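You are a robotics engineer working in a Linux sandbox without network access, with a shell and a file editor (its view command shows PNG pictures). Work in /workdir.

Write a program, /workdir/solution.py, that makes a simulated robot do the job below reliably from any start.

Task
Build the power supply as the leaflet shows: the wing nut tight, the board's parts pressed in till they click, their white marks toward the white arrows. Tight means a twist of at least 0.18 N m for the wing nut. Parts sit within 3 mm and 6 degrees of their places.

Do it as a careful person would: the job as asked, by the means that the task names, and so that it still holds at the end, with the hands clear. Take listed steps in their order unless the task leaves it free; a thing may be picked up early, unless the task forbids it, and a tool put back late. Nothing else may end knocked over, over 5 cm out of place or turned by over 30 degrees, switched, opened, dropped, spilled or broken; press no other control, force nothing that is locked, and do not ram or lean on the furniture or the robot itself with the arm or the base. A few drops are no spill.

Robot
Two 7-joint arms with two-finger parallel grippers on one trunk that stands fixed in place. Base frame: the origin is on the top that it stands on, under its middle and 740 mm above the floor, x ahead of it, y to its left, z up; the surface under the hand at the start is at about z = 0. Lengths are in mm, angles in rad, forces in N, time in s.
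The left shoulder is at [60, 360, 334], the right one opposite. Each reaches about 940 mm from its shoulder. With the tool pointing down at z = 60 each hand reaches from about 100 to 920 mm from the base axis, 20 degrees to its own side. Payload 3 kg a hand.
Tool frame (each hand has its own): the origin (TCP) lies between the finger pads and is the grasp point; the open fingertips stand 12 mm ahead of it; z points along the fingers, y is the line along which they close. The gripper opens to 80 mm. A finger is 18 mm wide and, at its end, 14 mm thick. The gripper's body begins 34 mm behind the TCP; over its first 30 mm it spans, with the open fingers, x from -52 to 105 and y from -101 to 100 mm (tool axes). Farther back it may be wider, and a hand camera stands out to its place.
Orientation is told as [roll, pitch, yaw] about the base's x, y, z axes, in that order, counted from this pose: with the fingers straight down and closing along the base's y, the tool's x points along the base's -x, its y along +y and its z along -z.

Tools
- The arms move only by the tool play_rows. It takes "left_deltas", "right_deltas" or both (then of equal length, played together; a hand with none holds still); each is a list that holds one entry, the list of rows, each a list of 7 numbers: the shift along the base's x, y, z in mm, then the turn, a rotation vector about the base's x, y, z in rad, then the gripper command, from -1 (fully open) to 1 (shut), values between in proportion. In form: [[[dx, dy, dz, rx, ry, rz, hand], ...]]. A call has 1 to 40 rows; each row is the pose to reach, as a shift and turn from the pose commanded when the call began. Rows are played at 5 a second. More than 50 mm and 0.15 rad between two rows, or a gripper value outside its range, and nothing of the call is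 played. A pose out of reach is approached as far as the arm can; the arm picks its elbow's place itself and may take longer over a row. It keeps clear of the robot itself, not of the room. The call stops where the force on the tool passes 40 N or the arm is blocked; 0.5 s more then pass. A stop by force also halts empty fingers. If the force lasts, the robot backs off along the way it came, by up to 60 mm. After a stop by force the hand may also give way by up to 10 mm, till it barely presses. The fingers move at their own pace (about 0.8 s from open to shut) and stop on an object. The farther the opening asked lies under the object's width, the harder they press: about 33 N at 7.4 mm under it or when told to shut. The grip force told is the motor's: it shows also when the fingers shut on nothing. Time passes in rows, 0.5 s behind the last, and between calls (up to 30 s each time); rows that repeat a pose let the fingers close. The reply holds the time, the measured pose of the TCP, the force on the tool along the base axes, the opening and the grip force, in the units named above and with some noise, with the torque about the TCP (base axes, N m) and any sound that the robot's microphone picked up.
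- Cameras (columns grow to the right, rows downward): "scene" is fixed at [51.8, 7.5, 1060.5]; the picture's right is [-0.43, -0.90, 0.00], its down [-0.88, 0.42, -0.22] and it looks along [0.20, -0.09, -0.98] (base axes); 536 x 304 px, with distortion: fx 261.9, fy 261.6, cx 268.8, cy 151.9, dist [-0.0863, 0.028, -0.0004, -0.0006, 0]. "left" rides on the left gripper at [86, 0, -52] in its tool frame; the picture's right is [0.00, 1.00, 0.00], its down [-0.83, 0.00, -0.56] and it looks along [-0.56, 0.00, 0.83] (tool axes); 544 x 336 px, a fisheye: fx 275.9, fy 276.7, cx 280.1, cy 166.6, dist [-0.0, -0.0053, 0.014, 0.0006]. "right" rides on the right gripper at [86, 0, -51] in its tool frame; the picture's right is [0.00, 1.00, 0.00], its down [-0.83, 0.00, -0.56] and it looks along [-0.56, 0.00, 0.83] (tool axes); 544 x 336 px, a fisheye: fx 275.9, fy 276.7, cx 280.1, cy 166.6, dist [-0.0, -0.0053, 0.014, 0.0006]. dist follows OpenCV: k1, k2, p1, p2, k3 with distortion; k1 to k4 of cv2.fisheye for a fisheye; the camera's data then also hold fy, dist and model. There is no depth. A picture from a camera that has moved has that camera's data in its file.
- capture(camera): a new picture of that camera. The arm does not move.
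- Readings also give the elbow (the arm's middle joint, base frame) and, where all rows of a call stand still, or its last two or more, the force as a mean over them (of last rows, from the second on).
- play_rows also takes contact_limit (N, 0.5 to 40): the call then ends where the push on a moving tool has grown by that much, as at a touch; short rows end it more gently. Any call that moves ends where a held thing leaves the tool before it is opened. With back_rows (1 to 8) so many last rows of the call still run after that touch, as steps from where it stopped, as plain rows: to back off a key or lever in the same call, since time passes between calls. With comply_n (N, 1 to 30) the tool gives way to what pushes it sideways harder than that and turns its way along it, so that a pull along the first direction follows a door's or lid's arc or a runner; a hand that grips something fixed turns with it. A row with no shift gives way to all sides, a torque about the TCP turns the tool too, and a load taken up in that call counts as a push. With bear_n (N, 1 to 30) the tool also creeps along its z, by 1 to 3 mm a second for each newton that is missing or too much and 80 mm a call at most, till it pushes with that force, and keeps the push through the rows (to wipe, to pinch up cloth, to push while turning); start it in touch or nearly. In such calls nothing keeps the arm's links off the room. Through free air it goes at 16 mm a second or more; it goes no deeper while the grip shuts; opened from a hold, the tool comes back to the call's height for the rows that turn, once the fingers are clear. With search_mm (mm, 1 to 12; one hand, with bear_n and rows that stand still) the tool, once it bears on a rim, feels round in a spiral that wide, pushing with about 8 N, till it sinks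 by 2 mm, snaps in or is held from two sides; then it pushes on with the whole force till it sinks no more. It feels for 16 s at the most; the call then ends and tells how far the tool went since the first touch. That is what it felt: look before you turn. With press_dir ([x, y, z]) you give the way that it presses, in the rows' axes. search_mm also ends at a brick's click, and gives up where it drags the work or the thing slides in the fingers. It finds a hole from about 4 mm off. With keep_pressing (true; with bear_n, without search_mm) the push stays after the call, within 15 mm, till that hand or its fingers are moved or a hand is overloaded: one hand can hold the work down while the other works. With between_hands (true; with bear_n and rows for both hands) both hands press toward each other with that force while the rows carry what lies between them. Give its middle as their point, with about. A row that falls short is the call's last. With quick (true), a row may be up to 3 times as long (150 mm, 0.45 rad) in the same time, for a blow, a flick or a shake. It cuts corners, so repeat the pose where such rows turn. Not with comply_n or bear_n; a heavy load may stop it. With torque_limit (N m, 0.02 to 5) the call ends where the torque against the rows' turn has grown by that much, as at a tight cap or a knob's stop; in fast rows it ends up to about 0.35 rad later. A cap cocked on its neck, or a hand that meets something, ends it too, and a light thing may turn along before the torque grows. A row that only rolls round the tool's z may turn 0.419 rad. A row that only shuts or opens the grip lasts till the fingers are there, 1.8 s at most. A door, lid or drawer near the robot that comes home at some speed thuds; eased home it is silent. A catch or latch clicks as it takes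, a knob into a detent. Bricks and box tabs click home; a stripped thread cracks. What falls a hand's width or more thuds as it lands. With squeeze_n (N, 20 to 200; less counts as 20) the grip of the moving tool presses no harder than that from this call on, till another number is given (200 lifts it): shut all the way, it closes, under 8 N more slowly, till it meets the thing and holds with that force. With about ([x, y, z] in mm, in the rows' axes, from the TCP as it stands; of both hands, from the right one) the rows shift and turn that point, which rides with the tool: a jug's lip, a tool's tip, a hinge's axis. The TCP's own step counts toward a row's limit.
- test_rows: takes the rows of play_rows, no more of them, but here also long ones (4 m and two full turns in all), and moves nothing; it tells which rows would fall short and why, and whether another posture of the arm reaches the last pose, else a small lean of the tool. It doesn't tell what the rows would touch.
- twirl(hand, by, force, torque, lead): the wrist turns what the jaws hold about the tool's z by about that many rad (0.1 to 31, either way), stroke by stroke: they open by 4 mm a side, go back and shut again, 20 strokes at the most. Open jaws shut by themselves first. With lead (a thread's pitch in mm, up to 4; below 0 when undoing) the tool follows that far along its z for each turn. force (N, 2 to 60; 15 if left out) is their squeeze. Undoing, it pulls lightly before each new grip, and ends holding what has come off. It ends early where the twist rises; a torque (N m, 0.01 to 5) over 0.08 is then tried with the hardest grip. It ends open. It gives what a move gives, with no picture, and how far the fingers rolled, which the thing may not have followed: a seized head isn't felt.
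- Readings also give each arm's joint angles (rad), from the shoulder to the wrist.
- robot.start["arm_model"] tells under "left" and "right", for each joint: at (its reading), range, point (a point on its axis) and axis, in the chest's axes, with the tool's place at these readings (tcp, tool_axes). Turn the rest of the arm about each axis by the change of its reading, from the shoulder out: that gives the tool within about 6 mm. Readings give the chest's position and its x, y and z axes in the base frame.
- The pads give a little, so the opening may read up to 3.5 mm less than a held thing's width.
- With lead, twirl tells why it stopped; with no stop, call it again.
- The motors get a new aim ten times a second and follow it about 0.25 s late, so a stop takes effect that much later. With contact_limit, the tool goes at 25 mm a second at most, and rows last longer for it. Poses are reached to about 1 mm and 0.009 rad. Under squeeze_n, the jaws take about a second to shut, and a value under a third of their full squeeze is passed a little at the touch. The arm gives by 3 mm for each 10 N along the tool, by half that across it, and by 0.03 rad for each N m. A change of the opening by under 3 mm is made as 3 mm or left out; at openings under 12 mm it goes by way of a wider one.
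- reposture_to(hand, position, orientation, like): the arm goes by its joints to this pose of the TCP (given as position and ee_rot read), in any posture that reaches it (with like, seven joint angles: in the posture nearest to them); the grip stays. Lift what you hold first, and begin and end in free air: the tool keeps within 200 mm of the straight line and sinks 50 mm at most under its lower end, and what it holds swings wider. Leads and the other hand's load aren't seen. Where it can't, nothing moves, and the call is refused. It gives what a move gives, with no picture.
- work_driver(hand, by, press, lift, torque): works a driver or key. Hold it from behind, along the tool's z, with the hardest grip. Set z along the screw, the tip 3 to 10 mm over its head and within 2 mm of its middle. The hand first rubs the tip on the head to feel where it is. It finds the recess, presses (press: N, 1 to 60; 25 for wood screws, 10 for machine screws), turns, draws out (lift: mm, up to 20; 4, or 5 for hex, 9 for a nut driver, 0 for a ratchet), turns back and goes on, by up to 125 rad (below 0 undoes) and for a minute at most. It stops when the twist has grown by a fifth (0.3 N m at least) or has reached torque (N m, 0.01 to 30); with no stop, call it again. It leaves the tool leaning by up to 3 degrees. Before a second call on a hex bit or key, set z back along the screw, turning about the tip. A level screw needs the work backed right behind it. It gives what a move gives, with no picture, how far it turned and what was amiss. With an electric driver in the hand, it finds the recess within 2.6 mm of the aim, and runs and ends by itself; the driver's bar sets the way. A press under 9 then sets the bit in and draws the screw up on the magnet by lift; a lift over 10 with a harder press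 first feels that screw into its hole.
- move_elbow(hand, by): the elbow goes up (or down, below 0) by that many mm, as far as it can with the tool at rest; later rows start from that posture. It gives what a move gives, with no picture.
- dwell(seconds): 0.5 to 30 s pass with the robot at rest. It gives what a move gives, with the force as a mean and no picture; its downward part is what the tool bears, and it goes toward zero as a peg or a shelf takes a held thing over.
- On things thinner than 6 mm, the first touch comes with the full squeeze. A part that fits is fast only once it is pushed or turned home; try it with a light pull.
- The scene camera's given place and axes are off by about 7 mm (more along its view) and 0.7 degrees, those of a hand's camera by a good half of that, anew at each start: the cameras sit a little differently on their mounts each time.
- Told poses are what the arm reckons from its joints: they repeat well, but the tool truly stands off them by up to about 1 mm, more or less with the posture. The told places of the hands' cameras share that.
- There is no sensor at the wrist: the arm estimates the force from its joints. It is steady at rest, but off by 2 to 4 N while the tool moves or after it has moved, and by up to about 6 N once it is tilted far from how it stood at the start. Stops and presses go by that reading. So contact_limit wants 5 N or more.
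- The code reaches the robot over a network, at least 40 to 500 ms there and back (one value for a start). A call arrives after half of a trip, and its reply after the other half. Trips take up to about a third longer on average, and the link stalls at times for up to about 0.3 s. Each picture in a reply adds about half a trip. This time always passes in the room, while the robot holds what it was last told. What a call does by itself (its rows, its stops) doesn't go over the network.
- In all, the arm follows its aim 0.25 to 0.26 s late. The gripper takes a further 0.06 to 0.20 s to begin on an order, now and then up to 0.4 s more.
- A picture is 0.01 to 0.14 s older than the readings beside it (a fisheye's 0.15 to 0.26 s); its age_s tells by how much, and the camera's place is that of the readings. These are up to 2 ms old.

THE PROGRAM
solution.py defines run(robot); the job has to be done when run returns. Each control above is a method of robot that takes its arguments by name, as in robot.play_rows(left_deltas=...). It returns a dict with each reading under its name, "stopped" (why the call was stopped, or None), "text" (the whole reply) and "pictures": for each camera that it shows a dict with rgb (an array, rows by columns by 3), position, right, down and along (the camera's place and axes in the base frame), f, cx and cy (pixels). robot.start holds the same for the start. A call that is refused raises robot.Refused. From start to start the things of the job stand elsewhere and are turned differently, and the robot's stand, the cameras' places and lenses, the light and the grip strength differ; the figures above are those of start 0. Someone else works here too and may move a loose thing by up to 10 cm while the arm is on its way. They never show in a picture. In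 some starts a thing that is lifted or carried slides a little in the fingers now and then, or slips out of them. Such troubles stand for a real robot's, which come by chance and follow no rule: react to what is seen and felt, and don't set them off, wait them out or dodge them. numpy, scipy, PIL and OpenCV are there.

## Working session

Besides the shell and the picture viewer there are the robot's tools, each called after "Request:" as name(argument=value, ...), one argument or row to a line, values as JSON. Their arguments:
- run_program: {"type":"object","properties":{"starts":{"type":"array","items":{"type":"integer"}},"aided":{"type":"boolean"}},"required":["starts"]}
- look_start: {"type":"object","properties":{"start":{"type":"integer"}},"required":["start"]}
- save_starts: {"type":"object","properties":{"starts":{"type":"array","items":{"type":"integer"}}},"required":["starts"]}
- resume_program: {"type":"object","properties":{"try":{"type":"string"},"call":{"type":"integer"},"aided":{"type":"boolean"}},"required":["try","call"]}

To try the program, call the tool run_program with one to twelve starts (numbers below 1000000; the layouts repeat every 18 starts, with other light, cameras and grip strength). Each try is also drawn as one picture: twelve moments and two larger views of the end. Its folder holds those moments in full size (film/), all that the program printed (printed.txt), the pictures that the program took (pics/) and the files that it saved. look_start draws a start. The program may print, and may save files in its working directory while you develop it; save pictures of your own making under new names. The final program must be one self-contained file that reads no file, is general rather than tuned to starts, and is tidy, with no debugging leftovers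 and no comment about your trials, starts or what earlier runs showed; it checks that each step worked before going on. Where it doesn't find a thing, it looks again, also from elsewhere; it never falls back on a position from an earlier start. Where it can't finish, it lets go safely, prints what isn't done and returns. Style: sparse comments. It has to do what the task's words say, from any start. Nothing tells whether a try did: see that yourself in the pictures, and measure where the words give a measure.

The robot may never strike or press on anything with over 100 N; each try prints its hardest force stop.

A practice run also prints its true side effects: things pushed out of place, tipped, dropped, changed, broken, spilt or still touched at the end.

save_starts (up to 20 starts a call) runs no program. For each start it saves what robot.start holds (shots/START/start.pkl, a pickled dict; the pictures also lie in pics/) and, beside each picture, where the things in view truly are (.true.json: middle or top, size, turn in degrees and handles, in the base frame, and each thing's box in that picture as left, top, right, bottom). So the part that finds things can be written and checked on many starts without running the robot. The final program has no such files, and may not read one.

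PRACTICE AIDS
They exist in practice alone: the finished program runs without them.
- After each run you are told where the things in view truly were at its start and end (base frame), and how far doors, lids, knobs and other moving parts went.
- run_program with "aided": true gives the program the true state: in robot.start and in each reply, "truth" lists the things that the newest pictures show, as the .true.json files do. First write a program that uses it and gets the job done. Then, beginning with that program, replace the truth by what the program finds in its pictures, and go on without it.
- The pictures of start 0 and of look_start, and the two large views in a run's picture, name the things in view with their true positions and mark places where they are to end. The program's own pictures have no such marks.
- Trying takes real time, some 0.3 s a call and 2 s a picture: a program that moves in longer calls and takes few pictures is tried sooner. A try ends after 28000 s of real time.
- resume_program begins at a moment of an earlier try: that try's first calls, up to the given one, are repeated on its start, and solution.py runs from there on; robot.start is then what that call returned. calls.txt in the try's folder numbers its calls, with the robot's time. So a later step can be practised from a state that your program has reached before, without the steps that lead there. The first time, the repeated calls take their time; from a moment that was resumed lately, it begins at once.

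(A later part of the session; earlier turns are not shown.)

```bash
cd /workdir && cut -c1-260 runs/019_start1/printed.txt; ls runs/019_start1
```

```text
start 465.4 [383.2, 132.4, 71.3] [0.005, 0.022, -0.002] [0.4, 0.2, 1.6] [0.15, 0.17, 0.07] 33.0 0.798 None ['taken']
    [{'name': 'wing nut', 'centre': [385.0, 132.0, 63.0], 'size': [34.0, 14.0, 17.0], 'yaw': -90.0, 'tilt': 0, 'foot_top_z': [55.0, 72.0]}]
turn 469.2 [384.5, 132.1, 70.9] [0.009, 0.028, 3.135] [3.6, -2.2, 2.8] [0.31, 0.21, 0.08] 33.0 -1.92 None []
    [{'name': 'wing nut', 'centre': [385.0, 132.0, 63.0], 'size': [34.0, 14.0, 17.0], 'yaw': 90.0, 'tilt': 0, 'foot_top_z': [54.0, 71.0]}]
open 471.5 [384.5, 132.0, 70.9] [0.009, 0.028, 3.131] [0.5, -1.1, 0.1] [0.33, 0.2, 0.07] 46.1 -1.922 None []
back 474.1 [383.1, 132.1, 69.2] [0.007, 0.023, 0.002] [0.2, 0.5, 1.1] [0.26, 0.12, 0.12] 46.1 0.78 None []
shut 476.2 [383.1, 132.5, 69.1] [0.007, 0.023, 0.0] [-0.1, 0.6, 1.5] [0.36, 0.09, 0.14] 33.0 0.778 None []
turn 479.4 [384.3, 132.1, 68.5] [0.005, 0.024, 3.133] [4.8, -0.6, 1.8] [0.1, 0.17, -0.19] 33.0 -1.944 None []
    [{'name': 'wing nut', 'centre': [385.0, 132.0, 62.0], 'size': [34.0, 14.0, 17.0], 'yaw': -92.0, 'tilt': 0, 'foot_top_z': [54.0, 71.0]}]
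open 481.7 [384.2, 132.1, 68.5] [0.005, 0.025, 3.129] [1.5, -0.3, -0.1] [0.06, 0.19, -0.21] 46.1 -1.948 None []
back 484.3 [383.6, 132.2, 68.1] [0.007, 0.028, -0.002] [0.0, -2.4, 0.8] [0.53, 0.14, 0.19] 46.1 0.749 None []
shut 486.2 [383.6, 132.4, 68.1] [0.007, 0.028, -0.005] [0.1, -2.3, 0.9] [0.49, 0.13, 0.2] 33.0 0.745 None []
turn 489.4 [383.9, 132.1, 67.6] [0.007, 0.028, 3.138] [2.2, -1.4, 3.3] [0.01, -0.07, 0.05] 33.0 -1.955 None []
    [{'name': 'wing nut', 'centre': [385.0, 132.0, 62.0], 'size': [34.0, 14.0, 17.0], 'yaw': 88.0, 'tilt': 0, 'foot_top_z': [53.0, 70.0]}]
open 491.3 [382.6, 132.8, 66.4] [0.007, 0.028, 3.138] [-0.4, 0.2, 1.9] [0.08, -0.02, 0.23] 46.1 -1.948 None []
back 493.9 [383.2, 132.6, 66.9] [0.005, 0.023, 0.003] [-0.8, -0.1, 1.1] [0.21, -0.16, -0.02] 46.1 0.742 None []
shut 495.3 [383.3, 132.5, 66.9] [0.007, 0.023, 0.0] [-0.8, -0.7, 1.3] [0.24, -0.13, -0.06] 33.0 0.742 None []
turn 499.6 [384.2, 132.2, 66.1] [0.009, 0.025, -3.14] [3.4, -3.8, 3.2] [0.36, 0.08, -0.07] 33.0 -1.965 None []
    [{'name': 'wing nut', 'centre': [385.0, 132.0, 61.0], 'size': [34.0, 14.0, 17.0], 'yaw': -92.0, 'tilt': 0, 'foot_top_z': [53.0, 70.0]}]
open 501.8 [384.2, 132.2, 66.1] [0.007, 0.023, -3.14] [0.4, -2.3, 0.5] [0.34, 0.04, -0.08] 46.1 -1.965 None []
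back 504.5 [383.3, 132.2, 65.2] [0.009, 0.024, 0.005] [-1.3, -1.1, 1.5] [0.42, -0.15, 0.04] 46.1 0.737 None []
shut 506.1 [383.3, 132.5, 65.1] [0.009, 0.025, 0.002] [-1.4, 0.0, 1.5] [0.44, -0.22, 0.01] 33.0 0.735 None []
turn 509.3 [384.2, 132.3, 64.3] [0.009, 0.028, 3.135] [2.1, 0.0, 6.6] [0.21, 0.04, 0.07] 33.0 -1.969 None []
    [{'name': 'wing nut', 'centre': [385.0, 132.0, 61.0], 'size': [34.0, 14.0, 17.0], 'yaw': 88.0, 'tilt': 0, 'foot_top_z': [52.0, 69.0]}]
open 511.7 [384.2, 132.3, 64.3] [0.009, 0.028, 3.133] [0.3, 0.0, 0.9] [0.15, 0.02, 0.05] 46.1 -1.97 None []
back 514.3 [383.2, 132.5, 63.1] [0.005, 0.023, 0.0] [-1.0, -0.7, 3.1] [0.21, -0.12, -0.05] 46.1 0.721 None []
shut 516.0 [383.1, 132.7, 62.9] [0.005, 0.023, -0.002] [-1.2, -0.5, 3.3] [0.26, -0.16, 0.0] 33.0 0.719 None []
turn 519.1 [384.7, 132.1, 62.6] [0.005, 0.026, 3.135] [2.7, -0.1, 2.2] [0.26, -0.01, -0.12] 33.0 -1.967 None []
    [{'name': 'wing nut', 'centre': [385.0, 132.0, 60.0], 'size': [34.0, 14.0, 17.0], 'yaw': -92.0, 'tilt': 0, 'foot_top_z': [52.0, 69.0]}]
open 521.0 [383.0, 132.6, 61.6] [0.005, 0.026, -3.14] [0.0, 0.1, -0.4] [0.27, 0.26, -0.09] 46.1 -1.953 None []
back 523.6 [383.1, 132.3, 61.5] [0.01, 0.027, 0.0] [-1.0, 0.2, 1.9] [0.14, 0.06, 0.06] 46.1 0.716 None []
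shut 525.2 [383.1, 132.6, 61.5] [0.01, 0.027, -0.002] [-0.6, 1.9, 1.8] [0.21, 0.18, 0.08] 33.3 0.714 None []
turn 529.0 [384.3, 132.1, 61.0] [0.005, 0.019, -3.138] [2.4, -0.1, 3.1] [0.46, 0.03, 0.14] 33.3 -1.97 None []
    [{'name': 'wing nut', 'centre': [385.0, 132.0, 60.0], 'size': [34.0, 14.0, 17.0], 'yaw': 88.0, 'tilt': 0, 'foot_top_z': [51.0, 68.0]}]
open 530.9 [382.9, 131.5, 61.0] [0.007, 0.021, 3.14] [0.3, -1.3, 3.4] [0.29, 0.04, -0.08] 46.1 -1.969 None []
back 533.5 [383.3, 131.9, 61.0] [0.005, 0.023, 0.002] [-0.2, -0.8, 6.1] [0.14, 0.09, -0.02] 46.3 0.705 None []
shut 534.9 [383.1, 132.8, 61.0] [0.005, 0.023, 0.002] [-1.1, 2.7, 7.8] [-0.03, -0.01, 0.11] 33.3 0.703 None []
turn 537.6 [383.6, 133.3, 60.9] [0.0, 0.014, -2.189] [-3.6, 1.7, 22.2] [0.87, 1.5, -0.18] 33.3 -1.161 stopped in row 6 (left hand): the torque grew by the amount asked; the commanded pose is now the measured one ['stopped in row 6 (left hand): the torque grew 
    [{'name': 'wing nut', 'centre': [384.0, 132.0, 60.0], 'size': [34.0, 14.0, 17.0], 'yaw': -32.0, 'tilt': 0, 'foot_top_z': [51.0, 68.0]}]
dwell 539.9 [383.5, 133.3, 60.9] [0.0, 0.014, -2.106] [-0.9, -0.5, 0.1] [0.26, 0.2, 0.06] 33.3 -1.094 None []
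calls.txt
film
film.png
pics
printed.txt
solution.py
```

View /workdir/runs/019_start1/film.png

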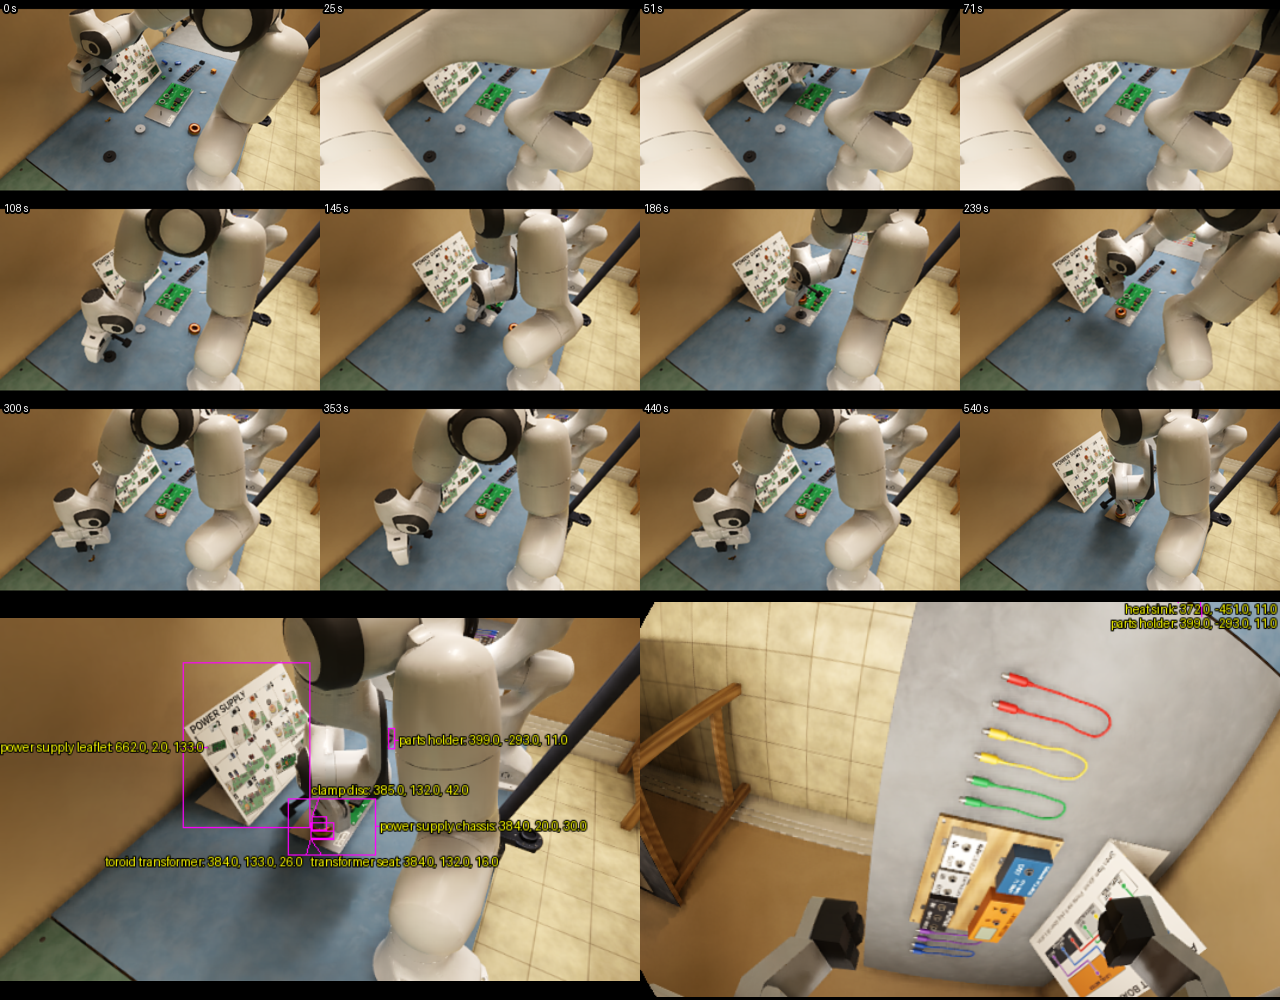

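```bash
cd /workdir && cat > solution.py <<'E'
import numpy as np
def run(robot):
    r=robot.start
    def show(tag,r):
        print(tag,r['time'],r['left_position'],r['left_ee_rot'],r['left_wrist_force'],r['left_moment'],r['left_width'],r['left_joint angles'][6],[l[:400] for l in r['text'].splitlines() if not l.startswith(('left','right','time','chest','head','truth'))][:3])
    def truth():
        s=robot.capture(camera='left'); print('   ',[[x[k] for k in ('name','centre','yaw','tilt','foot_top_z')] for x in s.get('truth') if x['name'].split()[-1] in('nut','disc','chassis')])
    show('start',r); truth()
    for k in range(4):
        r=robot.twirl(hand='left',by=15,force=20,torque=0.3,lead=0.8); show('twirl',r); truth()
    r=robot.dwell(seconds=1); show('dwell',r)
E
```

```text
(no output)
```

Request:
resume_program(
  try="018_start1",
  call=249,
  aided=true,
)

```text
start 1: the program ran to its end; ended at 706 s after 10 calls; force stops 1, the hardest at 40 N; side effects: none; picture: runs/020_start1/film.png
truly, at the start (base frame, mm): transformer seat middle [465.0, 452.0, 8.0], turned 172.0 degrees; toroid transformer middle [196.0, 138.0, 14.0], turned -172.0 degrees; clamp disc middle [427.0, 262.0, 8.0], turned 26.0 degrees; wing nut middle [607.0, 292.0, 7.0], turned 82.0 degrees; can capacitor middle [607.0, -318.0, 13.0], turned -22.0 degrees; can capacitor middle [516.0, -355.0, 13.0], turned -137.0 degrees; regulator card middle [400.0, -265.0, 35.0], turned -98.0 degrees; heat sink middle [372.0, -451.0, 11.0], turned 170.0 degrees; cartridge fuse middle [255.0, -150.0, 5.0], turned 30.0 degrees; plug-in relay middle [266.0, -375.0, 14.0], turned 73.0 degrees; pointer knob middle [530.0, -259.0, 10.0], turned 169.0 degrees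; terminal plug middle [530.0, -163.0, 8.0], turned 162.0 degrees; parts holder middle [399.0, -293.0, 11.0], turned -98.0 degrees; power supply leaflet middle [662.0, 2.0, 133.0], turned -89.0 degrees; power supply chassis middle [385.0, 20.0, 30.0], turned -90.0 degrees
truly, at the end (base frame, mm): transformer seat middle [379.0, 134.0, 16.0], turned 83.0 degrees; toroid transformer middle [379.0, 134.0, 26.0], turned 127.0 degrees; clamp disc middle [378.0, 134.0, 41.0], turned -94.0 degrees; wing nut middle [378.0, 134.0, 57.0], turned -87.0 degrees; heat sink middle [372.0, -451.0, 11.0], turned 170.0 degrees; power supply chassis middle [381.0, 22.0, 30.0], turned -89.0 degrees; power supply leaflet middle [662.0, 2.0, 133.0], turned -89.0 degrees; parts holder middle [399.0, -293.0, 11.0], turned -98.0 degrees
start 465.4 [383.3, 132.3, 71.3] [0.005, 0.022, -0.002] [0.4, 0.2, 1.6] [0.15, 0.17, 0.07] 33.0 0.798 ['taken']
    [['clamp disc', [384.0, 132.0, 42.0], -95.0, 0, [34.0, 49.0]], ['wing nut', [385.0, 132.0, 63.0], -90.0, 0, [55.0, 72.0]], ['power supply chassis', [385.0, 20.0, 30.0], -90.0, 0, [0.0, 59.0]]]
twirl 521.1 [383.3, 132.1, 70.8] [-0.038, -0.013, -2.44] [-0.9, 1.2, 1.2] [-0.11, -0.09, -0.08] 51.4 -1.428 ['fingers rolled: 14.992', 'strokes: 6']
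    [['clamp disc', [384.0, 132.0, 42.0], -95.0, 0, [34.0, 49.0]], ['wing nut', [384.0, 132.0, 61.0], 132.0, 0, [53.0, 70.0]], ['power supply chassis', [384.0, 20.0, 30.0], -90.0, 0, [0.0, 59.0]]]
twirl 588.7 [383.0, 133.1, 72.6] [-0.045, 0.016, -1.749] [-2.3, -1.6, 4.8] [0.48, -0.2, 0.03] 51.1 -0.864 ['fingers rolled: 14.992', 'strokes: 7']
    [['clamp disc', [384.0, 133.0, 42.0], -95.0, 0, [34.0, 49.0]], ['wing nut', [383.0, 132.0, 59.0], -6.0, 0, [50.0, 67.0]], ['power supply chassis', [384.0, 20.0, 30.0], -90.0, 0, [0.0, 59.0]]]
twirl 644.4 [381.8, 132.9, 71.1] [-0.04, -0.033, -2.904] [-2.8, -1.2, 5.6] [0.56, 0.17, 0.02] 2.5 -1.883 ['stops so far: 1, the hardest at 40 N', 'stopped: the force on the tool passed its limit at 40 N (the readings are from after the stop); the commanded pose is now the measured one', 'fingers rolled: 8.692']
    [['clamp disc', [382.0, 133.0, 42.0], -94.0, 0, [34.0, 49.0]], ['wing nut', [382.0, 133.0, 58.0], 13.0, 0, [49.0, 66.0]], ['power supply chassis', [383.0, 21.0, 30.0], -89.0, 0, [0.0, 59.0]]]
twirl 704.1 [378.6, 133.8, 71.9] [0.036, -0.047, 1.625] [-1.8, -0.4, 0.7] [0.29, -0.04, -0.16] 28.8 -3.414 ['stops so far: 1, the hardest at 40 N', 'fingers rolled: 14.312', 'strokes: 6']
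    [['clamp disc', [378.0, 134.0, 41.0], -94.0, 0, [34.0, 49.0]], ['wing nut', [378.0, 134.0, 57.0], -87.0, 0, [49.0, 66.0]], ['power supply chassis', [381.0, 22.0, 30.0], -89.0, 0, [0.0, 59.0]]]
dwell 706.3 [378.6, 133.8, 71.9] [0.036, -0.047, 1.625] [-1.8, -0.4, 0.6] [0.29, -0.05, -0.15] 28.8 -3.414 ['stops so far: 1, the hardest at 40 N']
```

```bash
cd /workdir && cat > solution.py <<'E'
import numpy as np
from scipy.spatial.transform import Rotation as R
def run(robot):
    r=robot.start
    def show(tag,r):
        print(tag,r['time'],r['left_position'],r['left_ee_rot'],r['left_wrist_force'],r['left_moment'],r['left_width'],[l[:100] for l in r['text'].splitlines() if not l.startswith(('left','right','time','chest','head','truth'))][:3])
    def truth():
        s=robot.capture(camera='left'); print('   ',[[x[k] for k in ('centre','yaw','foot_top_z')] for x in s.get('truth') if x['name'].split()[-1] in('nut','disc','chassis')])
    P=np.array([384.2,132.3,71.0])
    def rows(a,g,n=8,d=(0,0,0)): return [[[*(np.array(d)*min(k+1,n)/n).tolist(),0,0,a*min(k+1,n)/n,g] for k in range(n+1)]]
    for k in range(22):
        r=robot.play_rows(left_deltas=rows(-np.pi,1,8 if k<10 else 20,(0,0,-0.4)),torque_limit=0.25); show(f'turn{k}',r); truth()
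        if r['stopped']: break
        r=robot.play_rows(left_deltas=[[[0,0,0,0,0,0,1-46/40]]*2])
        r=robot.play_rows(left_deltas=rows(np.pi,1-46/40))
        r=robot.play_rows(left_deltas=[[[0,0,0,0,0,0,1]]*2])
    r=robot.dwell(seconds=1); show('dwell',r)
    for k in range(16):
        r=robot.play_rows(left_deltas=[rows(-0.05,1,2)[0]+rows(-0.05,1,1)[0]*2]); show('step',r)
        if k%2: truth()
E
```

```text
(no output)
```

Request:
resume_program(
  try="018_start1",
  call=249,
  aided=true,
)

```text
start 1: the program ran to its end; ended at 558 s after 52 calls; force stops 0; side effects: psu nut is still touched; picture: runs/021_start1/film.png
truly, at the start (base frame, mm): transformer seat middle [465.0, 452.0, 8.0], turned 172.0 degrees; toroid transformer middle [196.0, 138.0, 14.0], turned -172.0 degrees; clamp disc middle [427.0, 262.0, 8.0], turned 26.0 degrees; wing nut middle [607.0, 292.0, 7.0], turned 82.0 degrees; can capacitor middle [607.0, -318.0, 13.0], turned -22.0 degrees; can capacitor middle [516.0, -355.0, 13.0], turned -137.0 degrees; regulator card middle [400.0, -265.0, 35.0], turned -98.0 degrees; heat sink middle [372.0, -451.0, 11.0], turned 170.0 degrees; cartridge fuse middle [255.0, -150.0, 5.0], turned 30.0 degrees; plug-in relay middle [266.0, -375.0, 14.0], turned 73.0 degrees; pointer knob middle [530.0, -259.0, 10.0], turned 169.0 degrees; terminal plug middle [530.0, -163.0, 8.0], turned 162.0 degrees; parts holder middle [399.0, -293.0, 11.0], turned -98.0 degrees; power supply leaflet middle [662.0, 2.0, 133.0], turned -89.0 degrees; power supply chassis middle [385.0, 20.0, 30.0], turned -90.0 degrees
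truly, at the end (base frame, mm): transformer seat middle [384.0, 132.0, 16.0], turned 82.0 degrees; toroid transformer middle [384.0, 133.0, 26.0], turned 126.0 degrees; clamp disc middle [384.0, 133.0, 42.0], turned -95.0 degrees; wing nut middle [384.0, 132.0, 61.0], turned -35.0 degrees; can capacitor middle [607.0, -318.0, 13.0], turned -22.0 degrees; can capacitor middle [516.0, -355.0, 13.0], turned -137.0 degrees; regulator card middle [400.0, -265.0, 35.0], turned -98.0 degrees; heat sink middle [372.0, -451.0, 11.0], turned 170.0 degrees; cartridge fuse middle [255.0, -150.0, 5.0], turned 30.0 degrees; pointer knob middle [530.0, -259.0, 10.0], turned 169.0 degrees; terminal plug middle [530.0, -163.0, 8.0], turned 162.0 degrees; power supply chassis middle [384.0, 20.0, 30.0], turned -90.0 degrees; power supply leaflet middle [662.0, 2.0, 133.0], turned -89.0 degrees; parts holder middle [399.0, -293.0, 11.0], turned -98.0 degrees

    [[[384.0, 133.0, 42.0], -95.0, [34.0, 49.0]], [[384.0, 132.0, 61.0], 6.0, [52.0, 69.0]], [[384.0, 20.0, 30.0], -90.0, [0.0, 59.0]]]
step 525.7 [382.8, 131.9, 69.2] [0.005, 0.025, -1.51] [-0.3, 0.8, 0.4] [0.03, 0.11, 0.01] 33.0 []
step 527.9 [382.8, 131.9, 69.2] [0.005, 0.026, -1.555] [-0.1, 0.2, 0.0] [0.42, 0.16, -0.14] 33.0 []
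    [[[384.0, 133.0, 42.0], -95.0, [34.0, 49.0]], [[384.0, 132.0, 61.0], 0.0, [52.0, 69.0]], [[384.0, 20.0, 30.0], -90.0, [0.0, 59.0]]]
step 530.6 [382.8, 131.9, 69.2] [0.005, 0.025, -1.609] [0.6, 0.3, 0.2] [0.15, 0.14, -0.01] 33.0 []
step 532.9 [382.7, 131.9, 69.2] [0.005, 0.025, -1.655] [-0.2, -0.1, 0.3] [0.2, -0.02, -0.25] 33.0 []
    [[[384.0, 133.0, 42.0], -95.0, [34.0, 49.0]], [[384.0, 132.0, 61.0], -6.0, [52.0, 69.0]], [[384.0, 20.0, 30.0], -90.0, [0.0, 59.0]]]
step 535.6 [382.7, 131.9, 69.2] [0.005, 0.024, -1.709] [0.1, 0.6, 1.1] [0.11, 0.16, -0.12] 33.0 []
step 537.8 [382.6, 131.9, 69.2] [0.006, 0.024, -1.756] [0.2, 1.0, 1.5] [0.2, 0.06, 0.09] 33.0 []
    [[[384.0, 133.0, 42.0], -95.0, [34.0, 49.0]], [[384.0, 132.0, 61.0], -12.0, [52.0, 69.0]], [[384.0, 20.0, 30.0], -90.0, [0.0, 59.0]]]
step 540.5 [382.6, 131.9, 69.1] [0.005, 0.024, -1.806] [-0.1, 0.3, 2.3] [0.11, -0.01, -0.05] 33.0 []
step 542.7 [382.6, 131.9, 69.1] [0.005, 0.024, -1.86] [-0.4, -0.7, 2.1] [0.38, -0.23, 0.05] 33.0 []
    [[[384.0, 133.0, 42.0], -95.0, [34.0, 49.0]], [[384.0, 132.0, 61.0], -18.0, [52.0, 69.0]], [[384.0, 20.0, 30.0], -90.0, [0.0, 59.0]]]
step 545.4 [382.5, 131.9, 69.1] [0.005, 0.024, -1.908] [-0.2, -0.1, 2.0] [0.19, -0.18, -0.03] 33.0 []
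step 547.6 [382.5, 131.9, 69.1] [0.005, 0.024, -1.956] [-1.2, 0.1, 1.1] [0.16, -0.05, 0.03] 33.0 []
    [[[384.0, 133.0, 42.0], -95.0, [34.0, 49.0]], [[384.0, 132.0, 61.0], -23.0, [52.0, 69.0]], [[384.0, 20.0, 30.0], -90.0, [0.0, 59.0]]]
step 550.3 [382.5, 131.9, 69.1] [0.005, 0.024, -2.007] [-1.4, 0.5, 0.0] [0.18, -0.09, -0.05] 33.0 []
step 552.5 [382.6, 132.0, 68.9] [0.005, 0.024, -2.058] [0.3, 0.3, -0.1] [0.13, 0.17, -0.14] 33.0 []
    [[[384.0, 133.0, 42.0], -95.0, [34.0, 49.0]], [[384.0, 132.0, 61.0], -29.0, [52.0, 69.0]], [[384.0, 20.0, 30.0], -90.0, [0.0, 59.0]]]
step 555.1 [382.6, 132.0, 68.9] [0.005, 0.024, -2.108] [-4.2, -1.0, 1.6] [0.26, -0.13, -0.04] 33.0 []
step 557.4 [382.6, 132.0, 68.9] [0.005, 0.024, -2.157] [-3.4, -2.3, 1.2] [0.31, 0.05, -0.1] 33.0 []
    [[[384.0, 133.0, 42.0], -95.0, [34.0, 49.0]], [[384.0, 132.0, 61.0], -35.0, [52.0, 69.0]], [[384.0, 20.0, 30.0], -90.0, [0.0, 59.0]]]
```

```bash
cd /workdir && cut -c1-220 runs/021_start1/printed.txt
```

```text
turn0 468.2 [383.7, 132.2, 70.8] [0.007, 0.028, -3.14] [0.9, 0.5, 0.7] [0.14, 0.13, 0.05] 33.0 []
    [[[384.0, 133.0, 42.0], -95.0, [34.0, 49.0]], [[384.0, 132.0, 63.0], 90.0, [54.0, 71.0]], [[385.0, 20.0, 30.0], -90.0, [0.0, 59.0]]]
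turn1 477.7 [383.1, 132.2, 70.5] [0.009, 0.024, 3.135] [-3.9, 0.0, 0.3] [0.29, 0.01, -0.08] 33.0 []
    [[[384.0, 133.0, 42.0], -95.0, [34.0, 49.0]], [[384.0, 132.0, 62.0], -90.0, [54.0, 71.0]], [[384.0, 20.0, 30.0], -90.0, [0.0, 59.0]]]
turn2 487.9 [382.6, 132.3, 70.0] [0.007, 0.023, 3.136] [-2.7, -1.7, 2.0] [0.21, 0.41, -0.01] 33.0 []
    [[[384.0, 133.0, 42.0], -95.0, [34.0, 49.0]], [[384.0, 132.0, 62.0], 90.0, [53.0, 70.0]], [[384.0, 20.0, 30.0], -90.0, [0.0, 59.0]]]
turn3 498.3 [382.5, 132.3, 69.4] [0.009, 0.021, 3.134] [-2.1, -2.2, 1.1] [0.24, 0.28, 0.06] 33.0 []
    [[[384.0, 133.0, 42.0], -95.0, [34.0, 49.0]], [[384.0, 132.0, 61.0], -91.0, [53.0, 70.0]], [[384.0, 20.0, 30.0], -90.0, [0.0, 59.0]]]
turn4 507.7 [382.3, 132.3, 69.1] [0.009, 0.023, 3.135] [-4.2, -1.1, 0.2] [0.34, 0.02, 0.01] 33.0 []
    [[[384.0, 133.0, 42.0], -95.0, [34.0, 49.0]], [[384.0, 132.0, 61.0], 89.0, [52.0, 69.0]], [[384.0, 20.0, 30.0], -90.0, [0.0, 59.0]]]
turn5 516.3 [383.0, 131.9, 69.2] [0.005, 0.026, -1.356] [2.2, 1.4, 0.0] [0.16, 0.24, 0.09] 33.0 ['stopped in row 4 (left hand): the torque grew by the amount asked; the commanded pose is now the mea']
    [[[384.0, 133.0, 42.0], -95.0, [34.0, 49.0]], [[384.0, 132.0, 61.0], 11.0, [52.0, 69.0]], [[384.0, 20.0, 30.0], -90.0, [0.0, 59.0]]]
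dwell 518.6 [383.0, 131.9, 69.2] [0.005, 0.026, -1.356] [2.0, 0.8, 0.2] [0.16, 0.23, 0.07] 33.0 []
step 520.8 [382.9, 131.9, 69.2] [0.005, 0.026, -1.407] [1.1, 1.5, 0.3] [-0.04, 0.07, -0.04] 33.0 []
step 523.0 [382.9, 131.9, 69.2] [0.005, 0.024, -1.455] [1.1, 1.2, -0.5] [-0.05, 0.24, -0.08] 33.0 []
    [[[384.0, 133.0, 42.0], -95.0, [34.0, 49.0]], [[384.0, 132.0, 61.0], 6.0, [52.0, 69.0]], [[384.0, 20.0, 30.0], -90.0, [0.0, 59.0]]]
step 525.7 [382.8, 131.9, 69.2] [0.005, 0.025, -1.51] [-0.3, 0.8, 0.4] [0.03, 0.11, 0.01] 33.0 []
step 527.9 [382.8, 131.9, 69.2] [0.005, 0.026, -1.555] [-0.1, 0.2, 0.0] [0.42, 0.16, -0.14] 33.0 []
    [[[384.0, 133.0, 42.0], -95.0, [34.0, 49.0]], [[384.0, 132.0, 61.0], 0.0, [52.0, 69.0]], [[384.0, 20.0, 30.0], -90.0, [0.0, 59.0]]]
step 530.6 [382.8, 131.9, 69.2] [0.005, 0.025, -1.609] [0.6, 0.3, 0.2] [0.15, 0.14, -0.01] 33.0 []
step 532.9 [382.7, 131.9, 69.2] [0.005, 0.025, -1.655] [-0.2, -0.1, 0.3] [0.2, -0.02, -0.25] 33.0 []
    [[[384.0, 133.0, 42.0], -95.0, [34.0, 49.0]], [[384.0, 132.0, 61.0], -6.0, [52.0, 69.0]], [[384.0, 20.0, 30.0], -90.0, [0.0, 59.0]]]
step 535.6 [382.7, 131.9, 69.2] [0.005, 0.024, -1.709] [0.1, 0.6, 1.1] [0.11, 0.16, -0.12] 33.0 []
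step 537.8 [382.6, 131.9, 69.2] [0.006, 0.024, -1.756] [0.2, 1.0, 1.5] [0.2, 0.06, 0.09] 33.0 []
    [[[384.0, 133.0, 42.0], -95.0, [34.0, 49.0]], [[384.0, 132.0, 61.0], -12.0, [52.0, 69.0]], [[384.0, 20.0, 30.0], -90.0, [0.0, 59.0]]]
step 540.5 [382.6, 131.9, 69.1] [0.005, 0.024, -1.806] [-0.1, 0.3, 2.3] [0.11, -0.01, -0.05] 33.0 []
step 542.7 [382.6, 131.9, 69.1] [0.005, 0.024, -1.86] [-0.4, -0.7, 2.1] [0.38, -0.23, 0.05] 33.0 []
    [[[384.0, 133.0, 42.0], -95.0, [34.0, 49.0]], [[384.0, 132.0, 61.0], -18.0, [52.0, 69.0]], [[384.0, 20.0, 30.0], -90.0, [0.0, 59.0]]]
step 545.4 [382.5, 131.9, 69.1] [0.005, 0.024, -1.908] [-0.2, -0.1, 2.0] [0.19, -0.18, -0.03] 33.0 []
step 547.6 [382.5, 131.9, 69.1] [0.005, 0.024, -1.956] [-1.2, 0.1, 1.1] [0.16, -0.05, 0.03] 33.0 []
    [[[384.0, 133.0, 42.0], -95.0, [34.0, 49.0]], [[384.0, 132.0, 61.0], -23.0, [52.0, 69.0]], [[384.0, 20.0, 30.0], -90.0, [0.0, 59.0]]]
step 550.3 [382.5, 131.9, 69.1] [0.005, 0.024, -2.007] [-1.4, 0.5, 0.0] [0.18, -0.09, -0.05] 33.0 []
step 552.5 [382.6, 132.0, 68.9] [0.005, 0.024, -2.058] [0.3, 0.3, -0.1] [0.13, 0.17, -0.14] 33.0 []
    [[[384.0, 133.0, 42.0], -95.0, [34.0, 49.0]], [[384.0, 132.0, 61.0], -29.0, [52.0, 69.0]], [[384.0, 20.0, 30.0], -90.0, [0.0, 59.0]]]
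step 555.1 [382.6, 132.0, 68.9] [0.005, 0.024, -2.108] [-4.2, -1.0, 1.6] [0.26, -0.13, -0.04] 33.0 []
step 557.4 [382.6, 132.0, 68.9] [0.005, 0.024, -2.157] [-3.4, -2.3, 1.2] [0.31, 0.05, -0.1] 33.0 []
    [[[384.0, 133.0, 42.0], -95.0, [34.0, 49.0]], [[384.0, 132.0, 61.0], -35.0, [52.0, 69.0]], [[384.0, 20.0, 30.0], -90.0, [0.0, 59.0]]]
```

```bash
cd /workdir && cat > solution.py <<'E'
import numpy as np
from scipy.spatial.transform import Rotation as R
def run(robot):
    r=robot.start
    def show(tag,r):
        s=robot.capture(camera='left'); T={x['name'].split()[-1]:x for x in s['truth']}
        print(tag,r['left_position'],r['left_ee_rot'][2],r['left_wrist_force'],r['left_moment'][2],r['left_width'],[l[:60] for l in r['text'].splitlines() if not l.startswith(('left','right','time','chest','head','truth'))][:3],T['nut']['centre'][2],T['nut']['yaw'],T['disc']['yaw'],T['chassis']['centre'][:2],T['chassis']['yaw'])
    def rows(a,g,n=8,d=(0,0,0),w=1): return [[[*(np.array(d)*min(k+1,n)/n).tolist(),0,0,a*min(k+1,n)/n,g] for k in range(n+w)]]
    def regrip():
        r=robot.play_rows(left_deltas=[[[0,0,0,0,0,0,1-46/40]]*2])
        r=robot.play_rows(left_deltas=rows(np.pi,1-46/40,d=np.r_[[383.6,132.3]-np.array(r['left_position'][:2]),0]))
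        r=robot.play_rows(left_deltas=[[[0,0,0,0,0,0,1]]*2])
    for k in range(12):
        r=robot.play_rows(left_deltas=rows(-np.pi,1,8,(0,0,-0.4)),torque_limit=0.6); show(f'turn{k}',r)
        regrip()
    hot=0
    for k in range(8):
        for j in range(10):
            r=robot.play_rows(left_deltas=rows(-np.pi/10,1,2,(0,0,-0.04),3)); show(f'step{k}.{j}',r)
            hot+=abs(r['left_moment'][2])>0.35
            if hot>6: return
        regrip()
E
```

```text
(no output)
```

Request:
resume_program(
  try="018_start1",
  call=249,
  aided=true,
)

```text
start 1: the program ran to its end; ended at 811 s after 244 calls; force stops 3, the hardest at 40 N; side effects: none; picture: runs/022_start1/film.png
truly, at the start (base frame, mm): transformer seat middle [465.0, 452.0, 8.0], turned 172.0 degrees; toroid transformer middle [196.0, 138.0, 14.0], turned -172.0 degrees; clamp disc middle [427.0, 262.0, 8.0], turned 26.0 degrees; wing nut middle [607.0, 292.0, 7.0], turned 82.0 degrees; can capacitor middle [607.0, -318.0, 13.0], turned -22.0 degrees; can capacitor middle [516.0, -355.0, 13.0], turned -137.0 degrees; regulator card middle [400.0, -265.0, 35.0], turned -98.0 degrees; heat sink middle [372.0, -451.0, 11.0], turned 170.0 degrees; cartridge fuse middle [255.0, -150.0, 5.0], turned 30.0 degrees; plug-in relay middle [266.0, -375.0, 14.0], turned 73.0 degrees; pointer knob middle [530.0, -259.0, 10.0], turned 169.0 degrees; terminal plug middle [530.0, -163.0, 8.0], turned 162.0 degrees; parts holder middle [399.0, -293.0, 11.0], turned -98.0 degrees; power supply leaflet middle [662.0, 2.0, 133.0], turned -89.0 degrees; power supply chassis middle [385.0, 20.0, 30.0], turned -90.0 degrees
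truly, at the end (base frame, mm): transformer seat middle [364.0, 124.0, 16.0], turned 85.0 degrees; toroid transformer middle [364.0, 123.0, 26.0], turned 129.0 degrees; clamp disc middle [364.0, 124.0, 42.0], turned -92.0 degrees; can capacitor middle [516.0, -355.0, 13.0], turned -137.0 degrees; regulator card middle [400.0, -265.0, 35.0], turned -98.0 degrees; heat sink middle [372.0, -451.0, 11.0], turned 170.0 degrees; cartridge fuse middle [255.0, -150.0, 5.0], turned 30.0 degrees; plug-in relay middle [266.0, -375.0, 14.0], turned 73.0 degrees; pointer knob middle [530.0, -259.0, 10.0], turned 169.0 degrees; terminal plug middle [530.0, -163.0, 8.0], turned 162.0 degrees; power supply chassis middle [371.0, 13.0, 30.0], turned -87.0 degrees; power supply leaflet middle [662.0, 2.0, 133.0], turned -89.0 degrees; parts holder middle [399.0, -293.0, 11.0], turned -98.0 degrees
.8] -0.405 [4.5, -2.8, -0.4] 0.07 0.0 ['stops so far: 3, the hardest at 40 N'] 61.0 -45.0 -92.0 [371.0, 12.0] -87.0
step6.3 [383.5, 131.4, 67.2] -0.722 [6.1, 0.3, 0.7] 0.05 0.0 ['stops so far: 3, the hardest at 40 N'] 61.0 -27.0 -92.0 [370.0, 12.0] -86.0
step6.4 [381.7, 132.1, 66.2] -1.039 [-0.6, -0.6, -0.2] -0.15 0.0 ['stops so far: 3, the hardest at 40 N'] 61.0 -34.0 -92.0 [370.0, 12.0] -86.0
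step6.5 [381.4, 132.1, 66.5] -1.351 [1.3, 0.2, -0.5] 0.11 0.0 ['stops so far: 3, the hardest at 40 N'] 61.0 -37.0 -92.0 [370.0, 12.0] -86.0
step6.6 [383.0, 130.4, 67.0] -1.662 [5.2, -1.7, 0.0] 0.1 0.0 ['stops so far: 3, the hardest at 40 N'] 61.0 -34.0 -92.0 [370.0, 12.0] -86.0
step6.7 [381.4, 132.8, 66.2] -1.978 [2.2, -1.9, 0.9] -0.16 0.0 ['stops so far: 3, the hardest at 40 N'] 61.0 -8.0 -92.0 [370.0, 12.0] -86.0
step6.8 [381.6, 132.7, 66.3] -2.29 [2.3, -0.9, 1.2] 0.04 0.0 ['stops so far: 3, the hardest at 40 N'] 61.0 -8.0 -92.0 [370.0, 12.0] -86.0
step6.9 [383.1, 131.7, 66.9] -2.604 [8.1, -0.6, -1.3] 0.02 0.0 ['stops so far: 3, the hardest at 40 N'] 61.0 -9.0 -92.0 [370.0, 12.0] -86.0
step7.0 [381.3, 132.6, 66.3] 0.222 [0.6, -2.0, 0.2] 0.14 0.0 ['stops so far: 3, the hardest at 40 N'] 61.0 135.0 -92.0 [371.0, 12.0] -87.0
step7.1 [381.5, 132.4, 66.3] -0.094 [0.2, -1.7, -0.4] 0.01 0.0 ['stops so far: 3, the hardest at 40 N'] 61.0 135.0 -92.0 [371.0, 12.0] -87.0
step7.2 [383.1, 130.9, 66.6] -0.405 [2.8, -4.2, 0.5] -0.11 0.0 ['stops so far: 3, the hardest at 40 N'] 61.0 139.0 -92.0 [371.0, 12.0] -87.0
step7.3 [383.8, 132.4, 67.6] -0.721 [8.0, -2.5, 2.8] 0.04 0.0 ['stops so far: 3, the hardest at 40 N'] 61.0 155.0 -92.0 [370.0, 13.0] -86.0
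step7.4 [381.8, 132.5, 66.8] -1.035 [2.5, 2.0, 3.2] -0.05 0.0 ['stops so far: 3, the hardest at 40 N'] 61.0 146.0 -92.0 [370.0, 13.0] -86.0
step7.5 [381.7, 132.3, 66.8] -1.351 [0.7, 0.8, 0.5] -0.04 0.0 ['stops so far: 3, the hardest at 40 N'] 61.0 143.0 -92.0 [370.0, 13.0] -86.0
step7.6 [383.3, 132.0, 66.6] -1.663 [2.4, -3.4, 3.4] -0.02 0.0 ['stops so far: 3, the hardest at 40 N'] 61.0 147.0 -92.0 [370.0, 13.0] -86.0
step7.7 [381.6, 132.7, 66.4] -1.979 [1.6, -0.5, 0.8] -0.08 0.0 ['stops so far: 3, the hardest at 40 N'] 61.0 171.0 -92.0 [370.0, 13.0] -86.0
step7.8 [381.7, 132.5, 66.5] -2.295 [3.1, -0.4, 0.1] -0.19 0.0 ['stops so far: 3, the hardest at 40 N'] 61.0 171.0 -92.0 [370.0, 13.0] -86.0
step7.9 [383.6, 131.9, 66.9] -2.606 [5.5, -0.3, 1.2] -0.18 0.0 ['stops so far: 3, the hardest at 40 N'] 61.0 170.0 -92.0 [370.0, 13.0] -86.0
```

```bash
cd /workdir && cut -c1-160 runs/022_start1/printed.txt | head -60
```

```text
turn0 [383.7, 132.2, 70.8] -3.142 [0.6, 0.6, 0.5] 0.05 33.0 [] 63.0 90.0 -95.0 [384.0, 20.0] -90.0
turn1 [382.8, 132.3, 70.4] 3.14 [-1.3, 0.4, 0.1] -0.01 33.0 [] 62.0 -90.0 -95.0 [384.0, 20.0] -90.0
turn2 [382.1, 132.3, 69.8] 3.133 [-7.9, 2.8, 1.3] -0.19 33.0 [] 62.0 90.0 -95.0 [384.0, 20.0] -90.0
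turn3 [383.6, 133.1, 69.6] 3.137 [-8.6, 0.8, 2.9] -0.09 33.0 [] 61.0 -90.0 -95.0 [386.0, 21.0] -90.0
turn4 [386.1, 133.2, 68.8] 3.138 [-0.3, 4.7, 1.9] -0.21 33.0 [] 61.0 89.0 -95.0 [386.0, 21.0] -90.0
turn5 [384.6, 131.4, 68.9] 3.138 [5.4, 0.1, 0.7] 0.0 33.0 [] 60.0 -90.0 -95.0 [384.0, 19.0] -90.0
turn6 [382.1, 131.5, 68.5] 3.136 [0.8, -1.4, 1.5] 0.13 33.0 [] 60.0 89.0 -95.0 [384.0, 19.0] -90.0
turn7 [380.3, 132.2, 68.6] 3.138 [-8.3, -2.0, 3.9] -0.06 33.0 [] 59.0 -90.0 -95.0 [384.0, 20.0] -90.0
turn8 [386.8, 134.8, 66.7] 3.133 [-2.9, 6.7, 0.4] 0.28 33.0 [] 59.0 90.0 -97.0 [388.0, 23.0] -92.0
turn9 [383.4, 128.1, 66.8] 3.138 [0.9, -4.8, 0.1] -0.05 32.8 [] 58.0 -84.0 -94.0 [381.0, 16.0] -89.0
turn10 [383.4, 137.1, 64.8] -3.14 [0.6, 7.4, -2.8] -0.03 12.6 [] 58.0 171.0 -97.0 [389.0, 25.0] -92.0
turn11 [383.6, 126.8, 65.6] 3.136 [0.3, -8.7, 0.5] 0.02 12.6 [] 58.0 170.0 -94.0 [379.0, 15.0] -89.0
step0.0 [385.6, 129.6, 68.4] -0.313 [2.1, -17.1, 3.1] 0.24 2.7 [] 59.0 -16.0 -93.0 [375.0, 22.0] -87.0
step0.1 [383.2, 129.7, 68.1] -0.626 [-4.2, -17.1, 4.6] 0.27 2.8 [] 59.0 -33.0 -93.0 [375.0, 27.0] -88.0
step0.2 [381.5, 131.1, 68.1] -0.944 [-9.9, -12.6, 7.0] 0.18 2.7 [] 59.0 -52.0 -93.0 [376.0, 32.0] -88.0
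step0.3 [380.2, 131.8, 67.6] -1.251 [-12.6, -11.7, 6.1] 0.19 2.7 [] 58.0 -70.0 -94.0 [378.0, 35.0] -89.0
step0.4 [379.9, 133.5, 66.7] -1.571 [-10.6, -5.2, 4.4] 0.12 2.7 [] 58.0 -88.0 -95.0 [381.0, 37.0] -90.0
step0.5 [380.7, 134.1, 66.6] -1.646 [-1.2, -1.2, 1.0] -0.09 2.7 ['stops so far: 1, the hardest at 40 N', 'stopped in row 2 (left hand): the force on the tool pa
step0.6 [377.8, 135.0, 66.7] -1.955 [-8.6, 4.5, 4.7] 0.03 2.7 ['stops so far: 1, the hardest at 40 N'] 58.0 -111.0 -96.0 [383.0, 38.0] -91.0
step0.7 [379.1, 135.6, 66.5] -2.131 [1.0, 1.0, 0.9] -0.15 2.7 ['stops so far: 2, the hardest at 40 N', 'stopped in row 3 (left hand): the force on the tool pass
step0.8 [375.3, 138.4, 66.5] -2.443 [-11.6, 10.2, 7.0] 0.2 2.7 ['stops so far: 2, the hardest at 40 N'] 58.0 -138.0 -97.0 [385.0, 37.0] -92.0
step0.9 [377.6, 138.6, 66.2] -2.611 [-1.6, 1.1, 1.6] -0.04 2.7 ['stops so far: 3, the hardest at 40 N', 'stopped in row 3 (left hand): the force on the tool pas
step1.0 [381.4, 136.4, 64.8] 0.229 [-6.6, 12.1, 2.6] 0.06 2.9 ['stops so far: 3, the hardest at 40 N'] 59.0 17.0 -100.0 [392.0, 29.0] -94.0
step1.1 [382.7, 135.9, 64.6] -0.084 [-0.4, 8.5, -0.5] 0.23 2.9 ['stops so far: 3, the hardest at 40 N'] 59.0 -1.0 -100.0 [393.0, 23.0] -95.0
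step1.2 [382.9, 135.6, 64.5] -0.4 [-1.5, 10.1, 1.8] 0.22 2.9 ['stops so far: 3, the hardest at 40 N'] 59.0 -20.0 -100.0 [392.0, 17.0] -95.0
step1.3 [383.0, 136.0, 64.5] -0.711 [-0.8, 8.8, 1.5] 0.02 2.9 ['stops so far: 3, the hardest at 40 N'] 59.0 -38.0 -100.0 [390.0, 12.0] -94.0
step1.4 [383.2, 135.6, 64.5] -1.03 [2.0, 5.8, 0.9] 0.11 2.9 ['stops so far: 3, the hardest at 40 N'] 59.0 -57.0 -99.0 [388.0, 7.0] -93.0
step1.5 [382.9, 135.4, 64.7] -1.344 [1.1, 6.7, 1.5] -0.21 2.8 ['stops so far: 3, the hardest at 40 N'] 58.0 -76.0 -97.0 [384.0, 5.0] -92.0
step1.6 [383.2, 134.0, 64.7] -1.661 [1.8, 3.5, -1.2] 0.08 2.8 ['stops so far: 3, the hardest at 40 N'] 58.0 -94.0 -96.0 [381.0, 3.0] -91.0
step1.7 [383.2, 132.8, 64.8] -1.976 [1.1, 2.4, -2.0] 0.06 2.8 ['stops so far: 3, the hardest at 40 N'] 58.0 -113.0 -95.0 [378.0, 3.0] -89.0
step1.8 [383.4, 130.5, 64.6] -2.29 [1.1, -7.0, -2.3] 0.11 2.8 ['stops so far: 3, the hardest at 40 N'] 58.0 -130.0 -94.0 [375.0, 4.0] -88.0
step1.9 [382.9, 130.5, 64.6] -2.611 [0.9, -5.6, -3.3] 0.12 2.8 ['stops so far: 3, the hardest at 40 N'] 58.0 -149.0 -93.0 [373.0, 9.0] -87.0
step2.0 [383.5, 134.3, 65.9] 0.218 [0.2, -1.9, 1.7] 0.04 0.0 ['stops so far: 3, the hardest at 40 N'] 59.0 -30.0 -93.0 [373.0, 9.0] -88.0
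step2.1 [385.0, 133.4, 66.5] -0.094 [3.2, -2.2, 0.5] 0.03 0.0 ['stops so far: 3, the hardest at 40 N'] 59.0 -30.0 -93.0 [373.0, 9.0] -88.0
step2.2 [386.4, 133.5, 67.4] -0.41 [6.8, -2.2, -0.6] -0.12 0.0 ['stops so far: 3, the hardest at 40 N'] 59.0 -11.0 -93.0 [373.0, 9.0] -88.0
step2.3 [383.7, 134.4, 66.3] -0.719 [1.1, 0.1, 1.3] -0.03 0.0 ['stops so far: 3, the hardest at 40 N'] 59.0 -19.0 -93.0 [373.0, 9.0] -87.0
step2.4 [383.8, 134.3, 66.1] -1.031 [1.1, -2.3, -1.1] 0.01 0.0 ['stops so far: 3, the hardest at 40 N'] 59.0 -21.0 -93.0 [373.0, 9.0] -87.0
step2.5 [385.0, 133.1, 66.6] -1.353 [4.4, -2.3, 0.6] 0.04 0.0 ['stops so far: 3, the hardest at 40 N'] 59.0 -20.0 -93.0 [373.0, 9.0] -87.0
step2.6 [384.9, 133.9, 66.8] -1.669 [2.8, 0.3, 2.9] -0.14 0.0 ['stops so far: 3, the hardest at 40 N'] 59.0 -1.0 -93.0 [373.0, 9.0] -87.0
step2.7 [383.9, 134.2, 66.2] -1.981 [-1.3, -1.3, 1.0] 0.1 0.0 ['stops so far: 3, the hardest at 40 N'] 59.0 0.0 -93.0 [373.0, 9.0] -87.0
step2.8 [384.3, 133.9, 66.6] -2.291 [1.5, -1.4, 0.7] -0.14 0.0 ['stops so far: 3, the hardest at 40 N'] 59.0 -1.0 -93.0 [373.0, 9.0] -87.0
step2.9 [386.3, 134.0, 66.8] -2.604 [8.8, 2.4, 2.0] 0.0 0.0 ['stops so far: 3, the hardest at 40 N'] 59.0 1.0 -93.0 [373.0, 9.0] -87.0
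step3.0 [380.5, 132.5, 65.9] 0.218 [-1.2, 0.2, 2.0] -0.14 0.0 ['stops so far: 3, the hardest at 40 N'] 59.0 142.0 -92.0 [372.0, 10.0] -87.0
step3.1 [381.7, 131.9, 66.8] -0.093 [4.0, 0.7, 0.7] 0.02 0.0 ['stops so far: 3, the hardest at 40 N'] 59.0 142.0 -92.0 [372.0, 10.0] -87.0
step3.2 [383.5, 129.8, 68.0] -0.405 [9.4, -5.7, 2.1] 0.01 0.0 ['stops so far: 3, the hardest at 40 N'] 59.0 146.0 -92.0 [371.0, 10.0] -87.0
step3.3 [382.0, 132.2, 67.1] -0.724 [4.6, -0.4, 0.4] -0.09 0.0 ['stops so far: 3, the hardest at 40 N'] 59.0 156.0 -92.0 [370.0, 11.0] -86.0
step3.4 [380.5, 132.2, 66.4] -1.035 [-0.4, -2.1, 0.4] -0.09 0.0 ['stops so far: 3, the hardest at 40 N'] 59.0 148.0 -92.0 [370.0, 11.0] -86.0
step3.5 [380.8, 131.9, 66.4] -1.347 [1.8, -1.2, 1.2] -0.03 0.0 ['stops so far: 3, the hardest at 40 N'] 59.0 148.0 -92.0 [370.0, 11.0] -86.0
step3.6 [382.3, 131.0, 67.4] -1.66 [6.4, -2.8, 1.9] 0.13 0.0 ['stops so far: 3, the hardest at 40 N'] 59.0 159.0 -92.0 [370.0, 11.0] -86.0
step3.7 [380.3, 132.3, 66.3] -1.979 [-0.7, -1.3, 1.1] -0.07 0.0 ['stops so far: 3, the hardest at 40 N'] 59.0 175.0 -92.0 [370.0, 11.0] -86.0
step3.8 [381.2, 132.2, 66.4] -2.295 [2.5, -0.5, 0.1] 0.15 0.0 ['stops so far: 3, the hardest at 40 N'] 59.0 175.0 -92.0 [370.0, 11.0] -86.0
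step3.9 [382.8, 131.8, 67.0] -2.607 [7.4, 0.6, 1.2] 0.01 0.0 ['stops so far: 3, the hardest at 40 N'] 59.0 175.0 -92.0 [370.0, 11.0] -86.0
step4.0 [380.5, 132.7, 65.8] 0.22 [1.5, -1.8, 0.6] -0.14 0.0 ['stops so far: 3, the hardest at 40 N'] 60.0 -42.0 -92.0 [371.0, 11.0] -87.0
step4.1 [380.6, 132.4, 65.9] -0.092 [0.2, -2.0, -0.2] -0.13 0.0 ['stops so far: 3, the hardest at 40 N'] 60.0 -42.0 -92.0 [371.0, 11.0] -87.0
step4.2 [382.8, 130.9, 67.1] -0.406 [3.3, -6.6, 1.4] -0.04 0.0 ['stops so far: 3, the hardest at 40 N'] 60.0 -39.0 -92.0 [370.0, 11.0] -87.0
step4.3 [382.4, 132.6, 66.8] -0.723 [3.0, 1.1, 1.6] 0.01 0.0 ['stops so far: 3, the hardest at 40 N'] 60.0 -22.0 -92.0 [370.0, 11.0] -86.0
step4.4 [380.6, 132.7, 66.1] -1.035 [0.1, -0.6, 1.2] -0.08 0.0 ['stops so far: 3, the hardest at 40 N'] 60.0 -32.0 -92.0 [370.0, 11.0] -86.0
step4.5 [380.9, 132.8, 66.1] -1.351 [2.8, -0.9, 0.6] -0.01 0.0 ['stops so far: 3, the hardest at 40 N'] 60.0 -32.0 -92.0 [370.0, 11.0] -86.0
step4.6 [382.5, 130.7, 66.8] -1.661 [5.9, -5.2, 0.2] 0.09 0.0 ['stops so far: 3, the hardest at 40 N'] 60.0 -24.0 -92.0 [370.0, 11.0] -86.0
step4.7 [380.4, 132.6, 66.2] -1.979 [0.4, 1.6, 2.0] -0.11 0.0 ['stops so far: 3, the hardest at 40 N'] 60.0 -6.0 -92.0 [370.0, 11.0] -86.0
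```

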